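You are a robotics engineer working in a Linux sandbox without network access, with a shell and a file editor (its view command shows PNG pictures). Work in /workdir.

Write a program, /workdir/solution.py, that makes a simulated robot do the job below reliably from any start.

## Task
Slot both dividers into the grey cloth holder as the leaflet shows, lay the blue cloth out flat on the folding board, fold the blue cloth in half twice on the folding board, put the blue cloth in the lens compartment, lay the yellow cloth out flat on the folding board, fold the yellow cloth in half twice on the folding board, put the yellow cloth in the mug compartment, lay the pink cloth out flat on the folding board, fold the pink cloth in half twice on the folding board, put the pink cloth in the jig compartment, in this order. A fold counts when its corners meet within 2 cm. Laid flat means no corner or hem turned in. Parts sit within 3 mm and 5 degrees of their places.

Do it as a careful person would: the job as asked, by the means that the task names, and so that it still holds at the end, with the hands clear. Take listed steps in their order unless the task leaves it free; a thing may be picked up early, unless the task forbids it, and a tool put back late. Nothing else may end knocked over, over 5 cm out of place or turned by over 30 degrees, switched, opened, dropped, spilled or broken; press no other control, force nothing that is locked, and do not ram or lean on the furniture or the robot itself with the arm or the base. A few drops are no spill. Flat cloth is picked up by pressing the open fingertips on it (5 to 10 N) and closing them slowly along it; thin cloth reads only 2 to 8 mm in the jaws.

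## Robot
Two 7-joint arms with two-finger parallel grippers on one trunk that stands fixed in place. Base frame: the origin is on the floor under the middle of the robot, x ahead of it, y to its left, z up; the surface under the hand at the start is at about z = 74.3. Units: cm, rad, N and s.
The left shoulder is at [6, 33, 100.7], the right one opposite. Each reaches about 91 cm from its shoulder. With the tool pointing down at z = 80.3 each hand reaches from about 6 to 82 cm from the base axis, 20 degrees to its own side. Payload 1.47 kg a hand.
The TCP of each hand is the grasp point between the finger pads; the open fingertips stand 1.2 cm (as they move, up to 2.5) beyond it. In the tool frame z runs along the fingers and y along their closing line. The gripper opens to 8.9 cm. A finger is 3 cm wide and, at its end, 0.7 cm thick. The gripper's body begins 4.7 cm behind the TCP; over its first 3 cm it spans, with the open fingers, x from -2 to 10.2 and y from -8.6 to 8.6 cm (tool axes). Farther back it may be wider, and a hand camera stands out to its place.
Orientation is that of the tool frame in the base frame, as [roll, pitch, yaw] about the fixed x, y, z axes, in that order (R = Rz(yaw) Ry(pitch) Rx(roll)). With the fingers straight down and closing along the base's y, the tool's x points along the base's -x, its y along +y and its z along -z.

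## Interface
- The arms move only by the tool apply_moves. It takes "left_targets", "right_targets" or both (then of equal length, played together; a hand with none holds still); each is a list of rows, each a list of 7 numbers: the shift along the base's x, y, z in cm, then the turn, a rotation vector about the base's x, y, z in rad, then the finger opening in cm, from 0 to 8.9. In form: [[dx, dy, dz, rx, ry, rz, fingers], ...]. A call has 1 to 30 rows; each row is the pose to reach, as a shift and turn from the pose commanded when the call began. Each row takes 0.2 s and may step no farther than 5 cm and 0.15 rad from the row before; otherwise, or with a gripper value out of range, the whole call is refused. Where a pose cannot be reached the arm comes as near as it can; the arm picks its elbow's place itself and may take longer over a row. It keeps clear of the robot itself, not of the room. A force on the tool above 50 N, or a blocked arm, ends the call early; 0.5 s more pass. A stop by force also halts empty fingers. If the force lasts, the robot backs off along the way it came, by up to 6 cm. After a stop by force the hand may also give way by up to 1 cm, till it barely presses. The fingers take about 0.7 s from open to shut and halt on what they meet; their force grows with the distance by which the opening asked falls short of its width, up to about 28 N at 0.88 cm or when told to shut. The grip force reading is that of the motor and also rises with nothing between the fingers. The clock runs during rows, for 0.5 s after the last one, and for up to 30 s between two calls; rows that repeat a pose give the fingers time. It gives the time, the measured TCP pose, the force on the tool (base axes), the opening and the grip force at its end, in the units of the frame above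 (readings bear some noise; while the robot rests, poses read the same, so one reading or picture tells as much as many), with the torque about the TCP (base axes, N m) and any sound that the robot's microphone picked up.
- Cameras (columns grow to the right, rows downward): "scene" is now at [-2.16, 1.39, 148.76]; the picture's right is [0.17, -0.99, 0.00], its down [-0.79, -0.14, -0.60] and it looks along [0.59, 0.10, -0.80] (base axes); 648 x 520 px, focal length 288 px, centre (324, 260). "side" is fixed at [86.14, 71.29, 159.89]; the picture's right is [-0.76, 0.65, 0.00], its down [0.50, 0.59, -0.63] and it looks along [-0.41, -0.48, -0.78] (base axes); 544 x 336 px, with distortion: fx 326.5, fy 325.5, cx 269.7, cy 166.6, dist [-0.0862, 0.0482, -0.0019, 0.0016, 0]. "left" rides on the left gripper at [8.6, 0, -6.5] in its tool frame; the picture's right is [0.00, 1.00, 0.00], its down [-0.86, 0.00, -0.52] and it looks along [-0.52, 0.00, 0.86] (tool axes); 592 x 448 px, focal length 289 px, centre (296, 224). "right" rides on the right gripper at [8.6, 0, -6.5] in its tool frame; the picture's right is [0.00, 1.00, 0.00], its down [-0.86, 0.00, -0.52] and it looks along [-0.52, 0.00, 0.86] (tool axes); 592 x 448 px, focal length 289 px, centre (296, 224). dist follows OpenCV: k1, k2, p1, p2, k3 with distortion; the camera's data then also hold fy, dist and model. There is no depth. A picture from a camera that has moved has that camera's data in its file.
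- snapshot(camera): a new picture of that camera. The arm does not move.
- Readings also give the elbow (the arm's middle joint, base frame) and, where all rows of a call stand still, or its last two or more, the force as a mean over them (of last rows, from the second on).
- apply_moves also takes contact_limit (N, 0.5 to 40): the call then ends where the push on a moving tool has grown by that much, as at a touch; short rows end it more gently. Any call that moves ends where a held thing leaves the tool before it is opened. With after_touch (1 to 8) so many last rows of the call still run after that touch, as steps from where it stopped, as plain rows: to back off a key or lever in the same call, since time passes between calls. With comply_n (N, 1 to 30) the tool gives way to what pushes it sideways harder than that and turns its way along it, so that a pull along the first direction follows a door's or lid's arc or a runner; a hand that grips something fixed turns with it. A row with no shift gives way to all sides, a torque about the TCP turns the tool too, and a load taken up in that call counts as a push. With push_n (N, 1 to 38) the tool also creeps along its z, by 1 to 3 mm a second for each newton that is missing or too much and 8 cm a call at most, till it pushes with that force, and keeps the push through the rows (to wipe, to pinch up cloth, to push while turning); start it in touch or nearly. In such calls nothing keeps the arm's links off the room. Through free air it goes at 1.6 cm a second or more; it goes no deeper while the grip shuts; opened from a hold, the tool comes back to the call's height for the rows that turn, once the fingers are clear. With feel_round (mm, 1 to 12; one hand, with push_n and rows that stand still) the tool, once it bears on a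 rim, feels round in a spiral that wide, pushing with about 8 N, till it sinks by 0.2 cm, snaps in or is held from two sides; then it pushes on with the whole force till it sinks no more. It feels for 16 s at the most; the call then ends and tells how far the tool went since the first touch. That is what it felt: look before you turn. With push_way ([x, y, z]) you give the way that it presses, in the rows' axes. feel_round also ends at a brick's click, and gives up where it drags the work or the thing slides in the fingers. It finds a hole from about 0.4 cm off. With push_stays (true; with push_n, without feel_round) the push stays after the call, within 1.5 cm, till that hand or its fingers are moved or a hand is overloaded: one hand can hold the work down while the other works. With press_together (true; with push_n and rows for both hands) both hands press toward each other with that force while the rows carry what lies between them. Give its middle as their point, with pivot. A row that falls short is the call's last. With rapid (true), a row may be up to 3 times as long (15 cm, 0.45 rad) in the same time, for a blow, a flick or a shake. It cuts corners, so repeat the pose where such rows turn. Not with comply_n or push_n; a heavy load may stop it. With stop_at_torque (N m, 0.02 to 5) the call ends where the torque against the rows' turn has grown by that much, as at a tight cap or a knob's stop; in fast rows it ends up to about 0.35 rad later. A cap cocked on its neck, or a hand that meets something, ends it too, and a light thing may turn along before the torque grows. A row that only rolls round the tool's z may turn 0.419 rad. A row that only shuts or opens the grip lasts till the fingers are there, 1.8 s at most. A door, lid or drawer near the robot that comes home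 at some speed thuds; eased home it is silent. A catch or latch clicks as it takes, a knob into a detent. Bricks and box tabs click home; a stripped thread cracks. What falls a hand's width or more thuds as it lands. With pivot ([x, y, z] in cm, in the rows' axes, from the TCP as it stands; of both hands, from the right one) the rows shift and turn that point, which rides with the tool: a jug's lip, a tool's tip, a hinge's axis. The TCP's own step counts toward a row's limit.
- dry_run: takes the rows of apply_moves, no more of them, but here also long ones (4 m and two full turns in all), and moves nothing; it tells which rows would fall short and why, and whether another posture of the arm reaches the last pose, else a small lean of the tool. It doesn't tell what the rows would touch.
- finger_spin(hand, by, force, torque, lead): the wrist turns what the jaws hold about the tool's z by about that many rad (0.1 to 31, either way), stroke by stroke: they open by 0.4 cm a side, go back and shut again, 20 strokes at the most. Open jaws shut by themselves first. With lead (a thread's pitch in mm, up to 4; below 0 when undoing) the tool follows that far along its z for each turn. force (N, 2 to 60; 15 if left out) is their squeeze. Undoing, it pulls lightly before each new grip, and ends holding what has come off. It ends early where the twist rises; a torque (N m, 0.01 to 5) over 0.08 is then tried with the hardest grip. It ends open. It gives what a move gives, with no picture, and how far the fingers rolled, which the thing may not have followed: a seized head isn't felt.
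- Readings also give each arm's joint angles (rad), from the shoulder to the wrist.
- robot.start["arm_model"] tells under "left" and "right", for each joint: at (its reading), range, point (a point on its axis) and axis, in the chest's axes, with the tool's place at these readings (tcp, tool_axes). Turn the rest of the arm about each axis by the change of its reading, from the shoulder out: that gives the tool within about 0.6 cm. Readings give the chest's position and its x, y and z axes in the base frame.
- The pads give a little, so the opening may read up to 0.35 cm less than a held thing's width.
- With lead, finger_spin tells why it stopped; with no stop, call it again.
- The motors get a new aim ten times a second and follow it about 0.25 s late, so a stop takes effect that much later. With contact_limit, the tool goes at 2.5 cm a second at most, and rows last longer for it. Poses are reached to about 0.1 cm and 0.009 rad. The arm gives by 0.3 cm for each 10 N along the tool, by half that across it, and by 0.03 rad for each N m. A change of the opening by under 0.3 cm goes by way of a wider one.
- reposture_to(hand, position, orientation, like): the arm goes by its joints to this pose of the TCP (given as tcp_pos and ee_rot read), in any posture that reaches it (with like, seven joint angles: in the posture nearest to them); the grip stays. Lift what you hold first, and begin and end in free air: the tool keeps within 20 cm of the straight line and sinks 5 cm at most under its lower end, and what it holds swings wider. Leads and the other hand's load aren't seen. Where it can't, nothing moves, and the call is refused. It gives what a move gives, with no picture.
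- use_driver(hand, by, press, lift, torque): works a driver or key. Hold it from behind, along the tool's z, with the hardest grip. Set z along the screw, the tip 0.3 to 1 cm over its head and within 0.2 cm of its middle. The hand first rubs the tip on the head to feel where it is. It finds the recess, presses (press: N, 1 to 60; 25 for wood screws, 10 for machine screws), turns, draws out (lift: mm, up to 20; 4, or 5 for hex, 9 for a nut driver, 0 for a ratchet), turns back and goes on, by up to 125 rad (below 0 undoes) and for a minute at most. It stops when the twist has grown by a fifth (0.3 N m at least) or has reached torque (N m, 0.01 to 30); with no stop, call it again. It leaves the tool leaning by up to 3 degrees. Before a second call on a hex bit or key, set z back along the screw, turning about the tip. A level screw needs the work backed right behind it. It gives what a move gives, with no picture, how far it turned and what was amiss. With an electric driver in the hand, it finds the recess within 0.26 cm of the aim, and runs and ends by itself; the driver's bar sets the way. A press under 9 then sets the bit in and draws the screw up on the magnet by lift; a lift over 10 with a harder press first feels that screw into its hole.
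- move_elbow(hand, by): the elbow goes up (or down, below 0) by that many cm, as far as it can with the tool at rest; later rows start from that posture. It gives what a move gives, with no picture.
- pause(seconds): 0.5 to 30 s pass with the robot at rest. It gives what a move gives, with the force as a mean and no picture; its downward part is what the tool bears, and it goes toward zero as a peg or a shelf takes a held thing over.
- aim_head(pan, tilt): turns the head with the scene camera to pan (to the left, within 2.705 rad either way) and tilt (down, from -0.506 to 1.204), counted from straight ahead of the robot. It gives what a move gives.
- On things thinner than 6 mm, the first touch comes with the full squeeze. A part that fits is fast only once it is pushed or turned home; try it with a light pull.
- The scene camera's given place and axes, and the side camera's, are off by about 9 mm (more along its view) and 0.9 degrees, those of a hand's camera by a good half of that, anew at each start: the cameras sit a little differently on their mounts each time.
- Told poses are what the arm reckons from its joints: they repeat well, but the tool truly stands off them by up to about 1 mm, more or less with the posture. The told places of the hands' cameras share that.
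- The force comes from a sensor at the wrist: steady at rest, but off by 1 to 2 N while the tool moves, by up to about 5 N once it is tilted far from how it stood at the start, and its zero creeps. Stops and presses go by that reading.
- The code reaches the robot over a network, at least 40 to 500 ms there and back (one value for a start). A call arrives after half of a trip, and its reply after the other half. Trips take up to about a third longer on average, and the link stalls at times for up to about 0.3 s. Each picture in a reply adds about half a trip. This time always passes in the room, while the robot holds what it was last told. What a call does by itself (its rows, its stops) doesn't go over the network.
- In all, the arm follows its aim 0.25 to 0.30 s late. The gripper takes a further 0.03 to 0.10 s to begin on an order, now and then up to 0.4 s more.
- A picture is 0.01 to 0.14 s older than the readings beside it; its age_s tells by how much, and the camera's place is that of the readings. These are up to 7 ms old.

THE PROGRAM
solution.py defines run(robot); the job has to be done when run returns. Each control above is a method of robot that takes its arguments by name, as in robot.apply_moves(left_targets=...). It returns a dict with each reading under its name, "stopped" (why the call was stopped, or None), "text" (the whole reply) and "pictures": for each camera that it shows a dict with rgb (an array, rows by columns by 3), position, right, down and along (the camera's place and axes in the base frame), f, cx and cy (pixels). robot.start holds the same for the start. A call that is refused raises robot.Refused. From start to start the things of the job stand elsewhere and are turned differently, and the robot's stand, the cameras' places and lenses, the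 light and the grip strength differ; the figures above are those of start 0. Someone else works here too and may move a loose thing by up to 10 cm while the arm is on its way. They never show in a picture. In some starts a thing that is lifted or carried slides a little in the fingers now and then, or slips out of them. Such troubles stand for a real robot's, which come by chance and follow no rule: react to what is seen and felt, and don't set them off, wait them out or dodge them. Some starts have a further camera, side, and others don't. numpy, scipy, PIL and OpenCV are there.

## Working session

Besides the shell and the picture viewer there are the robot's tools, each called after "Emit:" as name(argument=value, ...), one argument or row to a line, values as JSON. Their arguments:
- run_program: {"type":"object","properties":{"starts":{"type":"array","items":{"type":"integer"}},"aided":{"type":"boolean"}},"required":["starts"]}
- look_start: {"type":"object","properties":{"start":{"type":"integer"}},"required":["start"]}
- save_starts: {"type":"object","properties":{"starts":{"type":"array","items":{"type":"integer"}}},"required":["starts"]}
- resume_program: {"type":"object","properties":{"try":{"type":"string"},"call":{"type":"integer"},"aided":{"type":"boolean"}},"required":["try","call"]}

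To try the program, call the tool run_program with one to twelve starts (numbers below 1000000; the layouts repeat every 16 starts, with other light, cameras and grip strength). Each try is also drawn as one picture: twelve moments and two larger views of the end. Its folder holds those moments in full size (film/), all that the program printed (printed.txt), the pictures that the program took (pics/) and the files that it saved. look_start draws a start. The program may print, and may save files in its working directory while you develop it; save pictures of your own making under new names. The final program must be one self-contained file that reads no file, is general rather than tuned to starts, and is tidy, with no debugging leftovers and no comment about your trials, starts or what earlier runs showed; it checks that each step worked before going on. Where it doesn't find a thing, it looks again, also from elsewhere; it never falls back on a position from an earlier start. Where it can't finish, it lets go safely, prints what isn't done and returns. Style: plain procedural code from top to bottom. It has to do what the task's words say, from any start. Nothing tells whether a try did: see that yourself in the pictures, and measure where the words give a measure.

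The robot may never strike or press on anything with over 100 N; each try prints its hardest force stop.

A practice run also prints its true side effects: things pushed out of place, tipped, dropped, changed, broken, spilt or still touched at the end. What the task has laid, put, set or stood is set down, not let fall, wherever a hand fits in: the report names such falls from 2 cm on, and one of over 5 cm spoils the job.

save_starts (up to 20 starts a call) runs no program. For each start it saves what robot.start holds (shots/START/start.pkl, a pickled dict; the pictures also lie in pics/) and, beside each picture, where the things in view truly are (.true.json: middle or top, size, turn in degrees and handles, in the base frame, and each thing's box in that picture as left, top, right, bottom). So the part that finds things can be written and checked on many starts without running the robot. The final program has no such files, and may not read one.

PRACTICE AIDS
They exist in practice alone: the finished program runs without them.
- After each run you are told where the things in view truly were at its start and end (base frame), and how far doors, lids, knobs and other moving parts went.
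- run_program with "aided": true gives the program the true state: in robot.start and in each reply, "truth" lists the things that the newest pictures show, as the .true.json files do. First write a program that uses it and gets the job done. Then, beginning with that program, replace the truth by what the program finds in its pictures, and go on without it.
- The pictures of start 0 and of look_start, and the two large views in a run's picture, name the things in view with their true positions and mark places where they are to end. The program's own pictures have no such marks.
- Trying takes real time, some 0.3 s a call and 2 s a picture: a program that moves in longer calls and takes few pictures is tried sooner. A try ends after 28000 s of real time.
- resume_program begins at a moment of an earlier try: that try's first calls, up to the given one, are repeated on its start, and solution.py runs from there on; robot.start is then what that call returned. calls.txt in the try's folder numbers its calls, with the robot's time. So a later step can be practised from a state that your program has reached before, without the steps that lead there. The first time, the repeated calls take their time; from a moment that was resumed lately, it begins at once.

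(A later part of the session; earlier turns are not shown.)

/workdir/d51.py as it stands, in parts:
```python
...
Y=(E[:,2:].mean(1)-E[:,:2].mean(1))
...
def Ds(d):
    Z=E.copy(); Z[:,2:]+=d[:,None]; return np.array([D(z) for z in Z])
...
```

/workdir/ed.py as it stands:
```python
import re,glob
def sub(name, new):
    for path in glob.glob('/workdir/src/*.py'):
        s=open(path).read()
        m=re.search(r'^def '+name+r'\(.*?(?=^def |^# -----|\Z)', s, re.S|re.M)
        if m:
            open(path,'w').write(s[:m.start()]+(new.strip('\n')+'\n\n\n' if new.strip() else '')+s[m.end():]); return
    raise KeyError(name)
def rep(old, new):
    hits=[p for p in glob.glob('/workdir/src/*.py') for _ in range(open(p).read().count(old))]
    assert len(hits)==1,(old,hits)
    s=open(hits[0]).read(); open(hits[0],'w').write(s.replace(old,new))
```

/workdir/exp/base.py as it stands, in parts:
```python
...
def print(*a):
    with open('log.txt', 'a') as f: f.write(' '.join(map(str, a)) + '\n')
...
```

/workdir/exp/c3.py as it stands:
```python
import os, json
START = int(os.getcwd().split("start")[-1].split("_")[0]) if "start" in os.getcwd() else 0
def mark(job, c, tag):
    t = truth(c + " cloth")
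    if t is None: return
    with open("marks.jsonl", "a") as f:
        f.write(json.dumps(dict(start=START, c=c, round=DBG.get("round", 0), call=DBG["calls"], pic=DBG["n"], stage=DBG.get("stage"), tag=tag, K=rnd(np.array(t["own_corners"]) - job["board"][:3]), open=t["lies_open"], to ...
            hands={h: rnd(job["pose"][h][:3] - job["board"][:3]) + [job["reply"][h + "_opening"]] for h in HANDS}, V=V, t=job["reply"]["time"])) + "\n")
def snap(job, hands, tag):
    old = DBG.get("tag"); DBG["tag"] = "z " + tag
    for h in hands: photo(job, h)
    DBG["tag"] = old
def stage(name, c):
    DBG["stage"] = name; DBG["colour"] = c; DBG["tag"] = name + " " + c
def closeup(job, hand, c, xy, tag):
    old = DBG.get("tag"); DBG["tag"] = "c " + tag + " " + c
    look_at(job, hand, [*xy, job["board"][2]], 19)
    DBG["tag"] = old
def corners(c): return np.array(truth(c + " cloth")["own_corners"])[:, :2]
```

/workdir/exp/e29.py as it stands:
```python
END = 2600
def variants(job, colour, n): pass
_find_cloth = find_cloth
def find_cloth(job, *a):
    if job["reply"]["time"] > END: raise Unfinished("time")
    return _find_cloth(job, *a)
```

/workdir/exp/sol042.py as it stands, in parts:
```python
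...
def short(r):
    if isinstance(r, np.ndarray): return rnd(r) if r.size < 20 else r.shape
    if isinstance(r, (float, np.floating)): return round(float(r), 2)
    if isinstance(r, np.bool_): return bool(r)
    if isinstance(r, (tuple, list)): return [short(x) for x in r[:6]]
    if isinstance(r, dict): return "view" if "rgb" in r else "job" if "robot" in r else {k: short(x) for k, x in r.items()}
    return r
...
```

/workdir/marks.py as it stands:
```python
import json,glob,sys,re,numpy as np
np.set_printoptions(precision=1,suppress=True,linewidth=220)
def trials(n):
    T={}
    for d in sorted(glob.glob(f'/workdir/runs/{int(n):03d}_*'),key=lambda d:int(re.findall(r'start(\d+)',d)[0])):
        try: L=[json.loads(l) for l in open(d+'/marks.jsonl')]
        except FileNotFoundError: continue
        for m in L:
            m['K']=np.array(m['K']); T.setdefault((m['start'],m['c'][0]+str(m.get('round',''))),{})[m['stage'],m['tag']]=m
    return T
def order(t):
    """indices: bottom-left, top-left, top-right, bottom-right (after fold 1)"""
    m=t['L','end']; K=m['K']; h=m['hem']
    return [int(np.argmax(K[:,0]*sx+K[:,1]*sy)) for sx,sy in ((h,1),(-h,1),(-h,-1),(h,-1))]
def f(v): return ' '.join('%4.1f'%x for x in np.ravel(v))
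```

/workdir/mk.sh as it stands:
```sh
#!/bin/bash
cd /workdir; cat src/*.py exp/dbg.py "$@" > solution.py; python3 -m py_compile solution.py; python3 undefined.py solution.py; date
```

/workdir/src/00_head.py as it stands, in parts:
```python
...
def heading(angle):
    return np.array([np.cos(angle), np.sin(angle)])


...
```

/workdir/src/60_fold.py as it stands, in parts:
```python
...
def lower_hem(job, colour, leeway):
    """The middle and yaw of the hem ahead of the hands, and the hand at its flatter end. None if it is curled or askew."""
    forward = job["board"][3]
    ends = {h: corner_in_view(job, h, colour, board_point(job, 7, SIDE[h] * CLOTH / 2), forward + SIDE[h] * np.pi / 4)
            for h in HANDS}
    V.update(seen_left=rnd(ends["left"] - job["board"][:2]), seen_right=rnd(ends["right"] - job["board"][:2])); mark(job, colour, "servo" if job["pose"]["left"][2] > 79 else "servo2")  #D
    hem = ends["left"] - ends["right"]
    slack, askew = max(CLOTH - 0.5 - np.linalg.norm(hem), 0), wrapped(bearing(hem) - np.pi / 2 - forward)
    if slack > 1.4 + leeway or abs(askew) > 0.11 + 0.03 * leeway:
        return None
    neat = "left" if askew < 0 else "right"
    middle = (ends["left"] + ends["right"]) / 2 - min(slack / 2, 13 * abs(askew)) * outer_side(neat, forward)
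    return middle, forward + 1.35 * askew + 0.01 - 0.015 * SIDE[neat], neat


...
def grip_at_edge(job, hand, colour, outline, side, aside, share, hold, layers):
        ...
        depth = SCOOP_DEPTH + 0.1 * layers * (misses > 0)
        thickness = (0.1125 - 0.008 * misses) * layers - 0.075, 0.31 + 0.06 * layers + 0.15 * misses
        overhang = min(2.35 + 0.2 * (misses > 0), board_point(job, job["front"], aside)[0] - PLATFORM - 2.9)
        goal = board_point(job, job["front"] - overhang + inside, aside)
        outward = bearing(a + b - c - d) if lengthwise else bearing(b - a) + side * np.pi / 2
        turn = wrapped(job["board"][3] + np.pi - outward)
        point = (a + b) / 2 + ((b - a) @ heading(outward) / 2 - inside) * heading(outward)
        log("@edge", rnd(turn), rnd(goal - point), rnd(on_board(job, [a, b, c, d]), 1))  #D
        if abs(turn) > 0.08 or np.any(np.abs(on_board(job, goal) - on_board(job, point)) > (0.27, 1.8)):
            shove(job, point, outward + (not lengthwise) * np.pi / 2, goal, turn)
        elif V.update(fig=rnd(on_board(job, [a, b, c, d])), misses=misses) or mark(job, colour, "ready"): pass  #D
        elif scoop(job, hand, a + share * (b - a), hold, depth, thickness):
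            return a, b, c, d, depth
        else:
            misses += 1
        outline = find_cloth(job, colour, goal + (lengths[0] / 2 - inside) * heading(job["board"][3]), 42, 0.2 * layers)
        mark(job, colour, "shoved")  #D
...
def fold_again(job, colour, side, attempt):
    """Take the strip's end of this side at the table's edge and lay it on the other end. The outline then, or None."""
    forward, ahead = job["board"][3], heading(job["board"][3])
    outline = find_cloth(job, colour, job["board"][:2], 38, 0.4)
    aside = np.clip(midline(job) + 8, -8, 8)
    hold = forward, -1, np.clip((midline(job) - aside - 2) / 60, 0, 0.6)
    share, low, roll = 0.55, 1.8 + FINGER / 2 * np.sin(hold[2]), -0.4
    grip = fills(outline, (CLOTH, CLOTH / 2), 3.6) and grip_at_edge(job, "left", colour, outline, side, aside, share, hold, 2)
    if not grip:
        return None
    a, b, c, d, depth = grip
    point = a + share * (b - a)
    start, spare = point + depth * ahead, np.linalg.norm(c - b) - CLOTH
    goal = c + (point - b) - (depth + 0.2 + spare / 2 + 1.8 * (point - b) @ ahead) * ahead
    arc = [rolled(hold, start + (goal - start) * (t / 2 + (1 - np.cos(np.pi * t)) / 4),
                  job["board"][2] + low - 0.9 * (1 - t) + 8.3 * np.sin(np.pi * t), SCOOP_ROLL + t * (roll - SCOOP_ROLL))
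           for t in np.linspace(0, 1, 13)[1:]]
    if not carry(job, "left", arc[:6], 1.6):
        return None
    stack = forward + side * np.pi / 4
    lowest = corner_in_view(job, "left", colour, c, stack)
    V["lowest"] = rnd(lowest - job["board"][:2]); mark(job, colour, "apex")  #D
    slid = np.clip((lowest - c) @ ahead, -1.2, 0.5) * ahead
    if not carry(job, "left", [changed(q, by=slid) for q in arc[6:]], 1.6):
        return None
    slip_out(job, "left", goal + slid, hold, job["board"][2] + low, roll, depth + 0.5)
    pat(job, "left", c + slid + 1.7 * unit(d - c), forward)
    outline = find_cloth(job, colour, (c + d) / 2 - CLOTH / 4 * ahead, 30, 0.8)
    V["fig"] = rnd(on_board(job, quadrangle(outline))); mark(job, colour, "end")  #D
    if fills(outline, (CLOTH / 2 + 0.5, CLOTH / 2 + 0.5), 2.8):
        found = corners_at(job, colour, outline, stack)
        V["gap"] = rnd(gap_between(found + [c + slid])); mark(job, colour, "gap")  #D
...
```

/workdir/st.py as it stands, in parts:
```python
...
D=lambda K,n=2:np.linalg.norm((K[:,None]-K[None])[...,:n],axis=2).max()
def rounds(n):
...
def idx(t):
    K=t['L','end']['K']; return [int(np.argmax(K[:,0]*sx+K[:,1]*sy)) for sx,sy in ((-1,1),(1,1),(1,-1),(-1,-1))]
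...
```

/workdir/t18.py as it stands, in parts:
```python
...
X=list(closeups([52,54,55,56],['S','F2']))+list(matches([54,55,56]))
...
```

```bash
cd /workdir && cat >> d51.py <<'EOF'
c=dict(zip(names,X.T))
for lab,dy in (('half',-c['skew']+.25*(c['skew']+c['foldskew'])+.15),('half+low',-c['skew']+.25*(c['skew']+c['foldskew'])+.15+.6*np.clip(c['lowy'],-.7,.7)),('skew.4',-.6*c['skew']+.1+.6*np.clip(c['lowy'],-.7,.7)),('low',.1+np.clip(c['lowy'],-.7,.7)),('const',.25+0*c['skew'])):
  for dx in (0,.15,.3):
    x=Ds(np.column_stack([dx+0*dy,dy])); print(lab,dx,x.mean().round(2),(x>1.6).mean().round(2),(x>1.9).mean().round(2),(Y[:,1]+dy).std().round(2))
EOF
python3 d51.py 55,56 | tail -15; python3 d51.py 54 | cut -c1-150
```

```text
half 0 1.42 0.32 0.17 0.44
half 0.15 1.41 0.32 0.15 0.44
half 0.3 1.42 0.35 0.15 0.44
half+low 0 1.39 0.3 0.18 0.4
half+low 0.15 1.39 0.28 0.15 0.4
half+low 0.3 1.4 0.3 0.15 0.4
skew.4 0 1.4 0.3 0.18 0.39
skew.4 0.15 1.39 0.32 0.15 0.39
skew.4 0.3 1.41 0.32 0.15 0.39
low 0 1.44 0.37 0.17 0.49
low 0.15 1.44 0.37 0.17 0.49
low 0.3 1.46 0.38 0.17 0.49
const 0 1.47 0.37 0.17 0.55
const 0.15 1.46 0.38 0.2 0.55
const 0.3 1.47 0.37 0.18 0.55
31 {'1': 1.0, 'side': 0.23, 'skew': -0.26, 'wnear': -0.14, 'wfar': -0.09, 'back0': 0.19, 'back1': 0.3, 'short0': 0.1, 'short1': -0.4, 'spare': -0.23, 
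mid offset [ 0.3 -0.1] [0.5669578529978772, 0.3987754408652227]
now 1.41 0.26
ideal 1.16 0.16
x {'1': 0.05, 'back1': 0.68} loo 0.55
x {'1': -0.08, 'back1': 0.9, 'nearskew': 0.28} loo 0.53
x {'1': -0.07, 'back1': 1.03, 'nearskew': 0.31, 'wnear': 0.39} loo 0.51
x {'1': -0.2, 'back1': 1.11, 'nearskew': 0.44, 'wnear': 0.33, 'farskew': -0.18} loo 0.50
y {'1': -0.12, 'lowy': -0.73} loo 0.36
y {'1': -0.25, 'lowy': -0.84, 'spare': -0.55} loo 0.33
y {'1': -0.22, 'lowy': -0.53, 'spare': -0.68, 'nearskew': -0.23} loo 0.31
y {'1': -0.13, 'lowy': -0.56, 'spare': -0.65, 'nearskew': -0.2, 'foldskew': 0.22} loo 0.30
fit 1.34 0.23
half 0 1.49 0.45 0.19 0.48
half 0.15 1.52 0.45 0.19 0.48
half 0.3 1.57 0.45 0.29 0.48
half+low 0 1.47 0.39 0.19 0.43
half+low 0.15 1.51 0.42 0.26 0.43
half+low 0.3 1.56 0.45 0.26 0.43
skew.4 0 1.44 0.35 0.13 0.35
skew.4 0.15 1.47 0.39 0.19 0.35
skew.4 0.3 1.52 0.42 0.19 0.35
low 0 1.42 0.32 0.16 0.34
low 0.15 1.46 0.35 0.16 0.34
low 0.3 1.51 0.42 0.19 0.34
const 0 1.43 0.29 0.13 0.4
const 0.15 1.47 0.32 0.16 0.4
const 0.3 1.51 0.35 0.19 0.4
```

```bash
cd /workdir && cat > d52.py <<'EOF'
from st import *
R=[]
for n in sys.argv[1].split(','):
  for name,L,t in rounds(n):
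    if ('F2','end') not in t or ('L','end') not in t: continue
    i=idx(t); r=t['F2','ready']['K'][i]; sg=1
    if r[0,0]<r[3,0]: i=i[::-1]; sg=-1
    e=t['F2','end']['K'][i]
    if D(e)>2.75: continue
    r=t['F2','ready']['K'][i]; h=t['F2','held']; H=h['K'][i]; hand=np.array(h['hands']['left'][:3]); o=t['F2','out']['K'][i]; a=t['F2','apex']; A=a['K'][i]; ah=np.array(a['hands']['left'][:3])
    p=t['F2','pinched']; P=p['K'][i]; ph=np.array(p['hands']['left'][:3]); F=np.array(t['F2','ready']['V']['fig'])
    over=np.hypot(r[:,0]+19,np.minimum(r[:,2]+.2,0))
    R.append(dict(y=e[3,0]-e[0,0],ymid=e[2:,0].mean()-e[:2,0].mean(),one=1,run=n=='54',handx=hand[0]-H[0,0],flap=e[3,0]-hand[0],k0move=e[0,0]-H[0,0],heldx=H[3,0]-H[0,0],heldz=H[3,2],outx=o[3,0]-o[0,0],over=over[3],over2=over[2],k1=e[1,0]-e[0,0],
      ax=A[3,0]-ah[0],az=A[3,2]-ah[2],jaw=p['hands']['left'][3],lowerr=a['V']['lowest'][0]-A[0,0],slide=H[0,0]-A[0,0],est=-19-F[1,0],estmid=-19-F[:2,0].mean(),slid0=A[0,0]-r[0,0],sg=sg))
Z={k:np.array([r[k] for r in R],float) for k in R[0]}
for k,v in Z.items():
    if v.std(): print('%-7s mean %5.2f sd %.2f corr y %5.2f ymid %5.2f flap %5.2f'%(k,v.mean(),v.std(),*[np.corrcoef(v,Z[q])[0,1] for q in ('y','ymid','flap')]))
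for y,u in (('y','one heldx heldz'),('flap','one over'),('flap','one ax az'),('flap','one est estmid slid0'),('ymid','one run est estmid slid0 jaw')):
    X=np.column_stack([Z[k] for k in u.split()]); c=np.linalg.lstsq(X,Z[y],rcond=None)[0]; print(y,u,c.round(2).tolist(),(Z[y]-X@c).std().round(2))
EOF
python3 d52.py 54,55,56
```

```text
y       mean -0.13 sd 0.68 corr y  1.00 ymid  0.75 flap  0.60
ymid    mean  0.05 sd 0.62 corr y  0.75 ymid  1.00 flap  0.49
run     mean  0.34 sd 0.47 corr y  0.13 ymid  0.24 flap -0.22
handx   mean -3.09 sd 0.58 corr y  0.55 ymid  0.40 flap -0.33
flap    mean  3.02 sd 0.61 corr y  0.60 ymid  0.49 flap  1.00
k0move  mean  0.05 sd 0.07 corr y  0.06 ymid  0.25 flap  0.12
heldx   mean -2.53 sd 1.30 corr y  0.27 ymid  0.14 flap -0.11
heldz   mean  3.89 sd 0.64 corr y  0.20 ymid  0.24 flap  0.50
outx    mean -0.29 sd 0.79 corr y  0.89 ymid  0.69 flap  0.55
over    mean  2.18 sd 0.32 corr y -0.03 ymid -0.06 flap  0.34
over2   mean  1.30 sd 0.52 corr y -0.33 ymid  0.05 flap  0.10
k1      mean  0.06 sd 0.51 corr y  0.42 ymid -0.09 flap  0.14
ax      mean -1.42 sd 1.04 corr y -0.11 ymid -0.21 flap -0.18
az      mean  1.87 sd 0.77 corr y  0.14 ymid  0.06 flap  0.38
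jaw     mean  0.28 sd 0.04 corr y  0.13 ymid -0.02 flap -0.25
lowerr  mean -0.02 sd 0.38 corr y  0.59 ymid  0.33 flap  0.09
slide   mean  0.04 sd 0.07 corr y -0.06 ymid -0.09 flap -0.18
est     mean  2.11 sd 0.27 corr y -0.25 ymid -0.22 flap  0.27
estmid  mean  2.19 sd 0.30 corr y -0.17 ymid -0.24 flap -0.49
slid0   mean -0.24 sd 0.30 corr y -0.23 ymid -0.25 flap -0.12
sg      mean  0.25 sd 0.97 corr y -0.03 ymid  0.01 flap  0.24
y one heldx heldz [-0.82, 0.17, 0.29] 0.63
flap one over [1.62, 0.64] 0.57
flap one ax az [2.06, -0.18, 0.37] 0.53
flap one est estmid slid0 [3.67, 0.69, -1.0, -0.31] 0.5
ymid one run est estmid slid0 jaw [2.8, 0.4, -0.49, -0.38, -0.69, -4.23] 0.53
```

```bash
cd /workdir && cat > d53.py <<'EOF'
from st import *
R=[];EE=[]
for n in sys.argv[1].split(','):
  for name,L,t in rounds(n):
    if ('F2','end') not in t or ('L','end') not in t: continue
    i=idx(t); r=t['F2','ready']['K'][i]; sg=1
    if r[0,0]<r[3,0]: i=i[::-1]; sg=-1
    e=t['F2','end']['K'][i]
    if D(e)>2.75: continue
    h=t['F2','held']; hand=np.array(h['hands']['left'][:3]); low=t['F2','apex']['V']['lowest']; p=t['F2','pinched']; F=np.array(t['F2','ready']['V']['fig'])
    S=[np.array(s) for s in t['F1','match']['V']['stacks']][::sg]; short=[np.abs(s[:,1]).max()-abs(s[0,1]) for s in S]
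    ymid=e[2:,0].mean()-e[:2,0].mean(); EE.append((e-e[0])[:,:2])
    dep=p['hands']['left'][0]-(F[0,0]*.45+F[1,0]*.55)
    R.append(dict(y=hand[0]-low[0]-ymid+dep,ymid=ymid,one=1,r54=n=='54',r56=n=='56',est=-19-F[1,0]-2.1,tilt=F[0,0]-F[1,0],spare=np.linalg.norm(F[2]-F[1])-26,slid=low[0]-F[2,0],jaw=p['hands']['left'][3]-.28,hard=L[0]['start']%16 in (2,13),sg=sg,short1=short[1]-.8,short0=short[0],far=F[2,0]-F[3,0],dep=dep-3.15,redo=L[0]['round']>0,wn=abs(F[0,1]-F[1,1])-12.3))
Z={k:np.array([r[k] for r in R],float) for k in R[0]}; y=Z.pop('y'); ym=Z.pop('ymid'); print(len(y),'now',np.sqrt((ym**2).mean()).round(2),{k:(round(float(v.mean()),2),round(float(v.std()),2)) for k,v in Z.items()})
def loo(u):
    A=np.column_stack([Z[k] for k in u]); H=A@np.linalg.pinv(A); return (y-H@y)/(1-np.diag(H))
use=['one']; E=np.array(EE)
for _ in range(7):
    use.append(min((k for k in Z if k not in use),key=lambda k:(loo(use+[k])**2).mean()))
    Q=E.copy(); Q[:,2:,0]+=(-loo(use)-ym)[:,None]; x=np.array([D(q) for q in Q])
    print(dict(zip(use,np.linalg.lstsq(np.column_stack([Z[k] for k in use]),y,rcond=None)[0].round(2).tolist())),'loo %.2f D %.2f %.2f'%(np.sqrt((loo(use)**2).mean()),x.mean(),(x>1.6).mean()))
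x=np.array([D(q) for q in E]); print(x.mean(),(x>1.6).mean())
EOF
python3 d53.py 54,55,56
```

```text
91 now 0.62 {'one': (1.0, 0.0), 'r54': (0.34, 0.47), 'r56': (0.35, 0.48), 'est': (0.01, 0.27), 'tilt': (-0.17, 0.8), 'spare': (-0.22, 0.32), 'slid': (-0.37, 0.38), 'jaw': (0.0, 0.04), 'hard': (0.14, 0.35), 'sg': (0.25, 0.97), 'short1': (-0.08, 0.46), 'short0': (0.11, 0.23), 'far': (-0.36, 0.78), 'dep': (-0.03, 0.2), 'redo': (0.38, 0.49), 'wn': (-0.06, 0.44)}
{'one': -0.03, 'tilt': -0.44} loo 0.61 D 1.47 0.32
{'one': -0.09, 'tilt': -0.7, 'est': 1.18} loo 0.56 D 1.44 0.35
{'one': -0.1, 'tilt': -0.7, 'est': 1.13, 'wn': -0.26} loo 0.56 D 1.44 0.34
{'one': -0.06, 'tilt': -0.7, 'est': 1.13, 'wn': -0.28, 'r54': -0.15} loo 0.56 D 1.44 0.35
{'one': -0.11, 'tilt': -0.69, 'est': 1.14, 'wn': -0.27, 'r54': -0.13, 'redo': 0.13} loo 0.56 D 1.44 0.34
{'one': -0.08, 'tilt': -0.69, 'est': 1.15, 'wn': -0.26, 'r54': -0.13, 'redo': 0.13, 'short0': -0.24} loo 0.56 D 1.44 0.36
{'one': -0.09, 'tilt': -0.68, 'est': 1.12, 'wn': -0.26, 'r54': -0.11, 'redo': 0.13, 'short0': -0.24, 'dep': 0.09} loo 0.57 D 1.44 0.36
1.473698817528106 0.34065934065934067
```

```bash
cd /workdir && python3 - <<'EOF'
from ed import *
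rep('''    forward, ahead = job["board"][3], heading(job["board"][3])
    outline = find_cloth(job, colour, job["board"][:2], 38, 0.4)''','''    forward = job["board"][3]
    ahead, across = heading(forward), heading(forward + side * np.pi / 2)
    outline = find_cloth(job, colour, job["board"][:2], 38, 0.4)''')
rep('''    goal = c + (point - b) - (depth + 0.2 + spare / 2 + 1.8 * (point - b) @ ahead) * ahead
''','''    goal = c + (point - b) - (depth + 0.15 + spare / 2 + 1.8 * (point - b) @ ahead) * ahead
    goal += (0.1 - 0.4 * np.clip((c - b) @ across, -1, 1)) * across
''')
rep('''    slid = np.clip((lowest - c) @ ahead, -1.2, 0.5) * ahead
''','''    slid = np.clip((lowest - c) @ ahead, -1.2, 0.5) * ahead + 0.6 * np.clip((lowest - c) @ across, -0.7, 0.7) * across
''')
rep("if abs(turn) > 0.08 or","if abs(turn) > 0.04 + 0.01 * layers or")
EOF
./mk.sh exp/c3.py exp/e29.py && python3 fake.py 2>&1 | tail -12; rm -rf src_057; cp -r src src_057
```

```text
undefined set() unused {'_photo', 'traced', 'layout', 'closeup'}
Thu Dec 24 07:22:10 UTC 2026
lay unfinished time
F1 ok 1 100s
peel ok None 136s
unfold ok None 198s
F2 ok None 312s
S ok False 316s
peel ok None 133s
unfold ok None 223s
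F2 ok None 313s
S ok False 348s
match ok True 59s
```

```bash
cd /workdir && cat exp/e28.py; cat u.py
```

```text
END = 2300
def variants(job, colour, n): pass
_find_cloth = find_cloth
def find_cloth(job, *a):
    if job["reply"]["time"] > END: raise Unfinished("time")
    return _find_cloth(job, *a)
_allowed = allowed_gap
def allowed_gap(attempt):
    return 0 if DBG["colour"] == "pink" and DBG["stage"] == "S" else _allowed(attempt)
from st import *
# u.py N : story of each round
for name,L,t in rounds(sys.argv[1]):
    s=name+' '
    i=idx(t) if ('L','end') in t else None
    for m in L:
        g,st=m['tag'],m['stage']; o=min(99,int(100*m['open'])); K=m['K']
        if re.match('fetch|pull$|turn|spread|unfold|wipe',g): s+=g[0]+'%d'%o
        elif g=='peel': s+=' P%d'%o
        elif g=='hooked': s+='[%.2f %.2f]'%(m['V']['roll'],min(h[3] for h in m['hands'].values()))
        elif g=='end' and st=='L': s+=' flat%d'%o
        elif g=='end' and st=='F1': K=K[i]; s+=' F1 %.1f %.1f'%(D(K[:2]),D(K[2:]))
        elif g=='end': s+=' %s %.1f'%(st,D(K))+(' (%.1f)'%D(K,3) if st=='S' else '')
    print(s,'@%d'%L[-1]['t'],*[L[-1]['V'].get(k) for k in sys.argv[2:]])
```

```bash
cd /workdir && sed -i 's/END = 2300/END = 2500/' exp/e28.py && sed -i "s/        elif g=='peel': s+=' P%d'%o/&\n        elif g in ('stays','came'): s+='+-'[g=='came']/" u.py && ./mk.sh exp/c3.py exp/e28.py
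```

```text
undefined set() unused {'_photo', 'closeup', 'layout', 'traced'}
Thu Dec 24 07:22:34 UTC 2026
```

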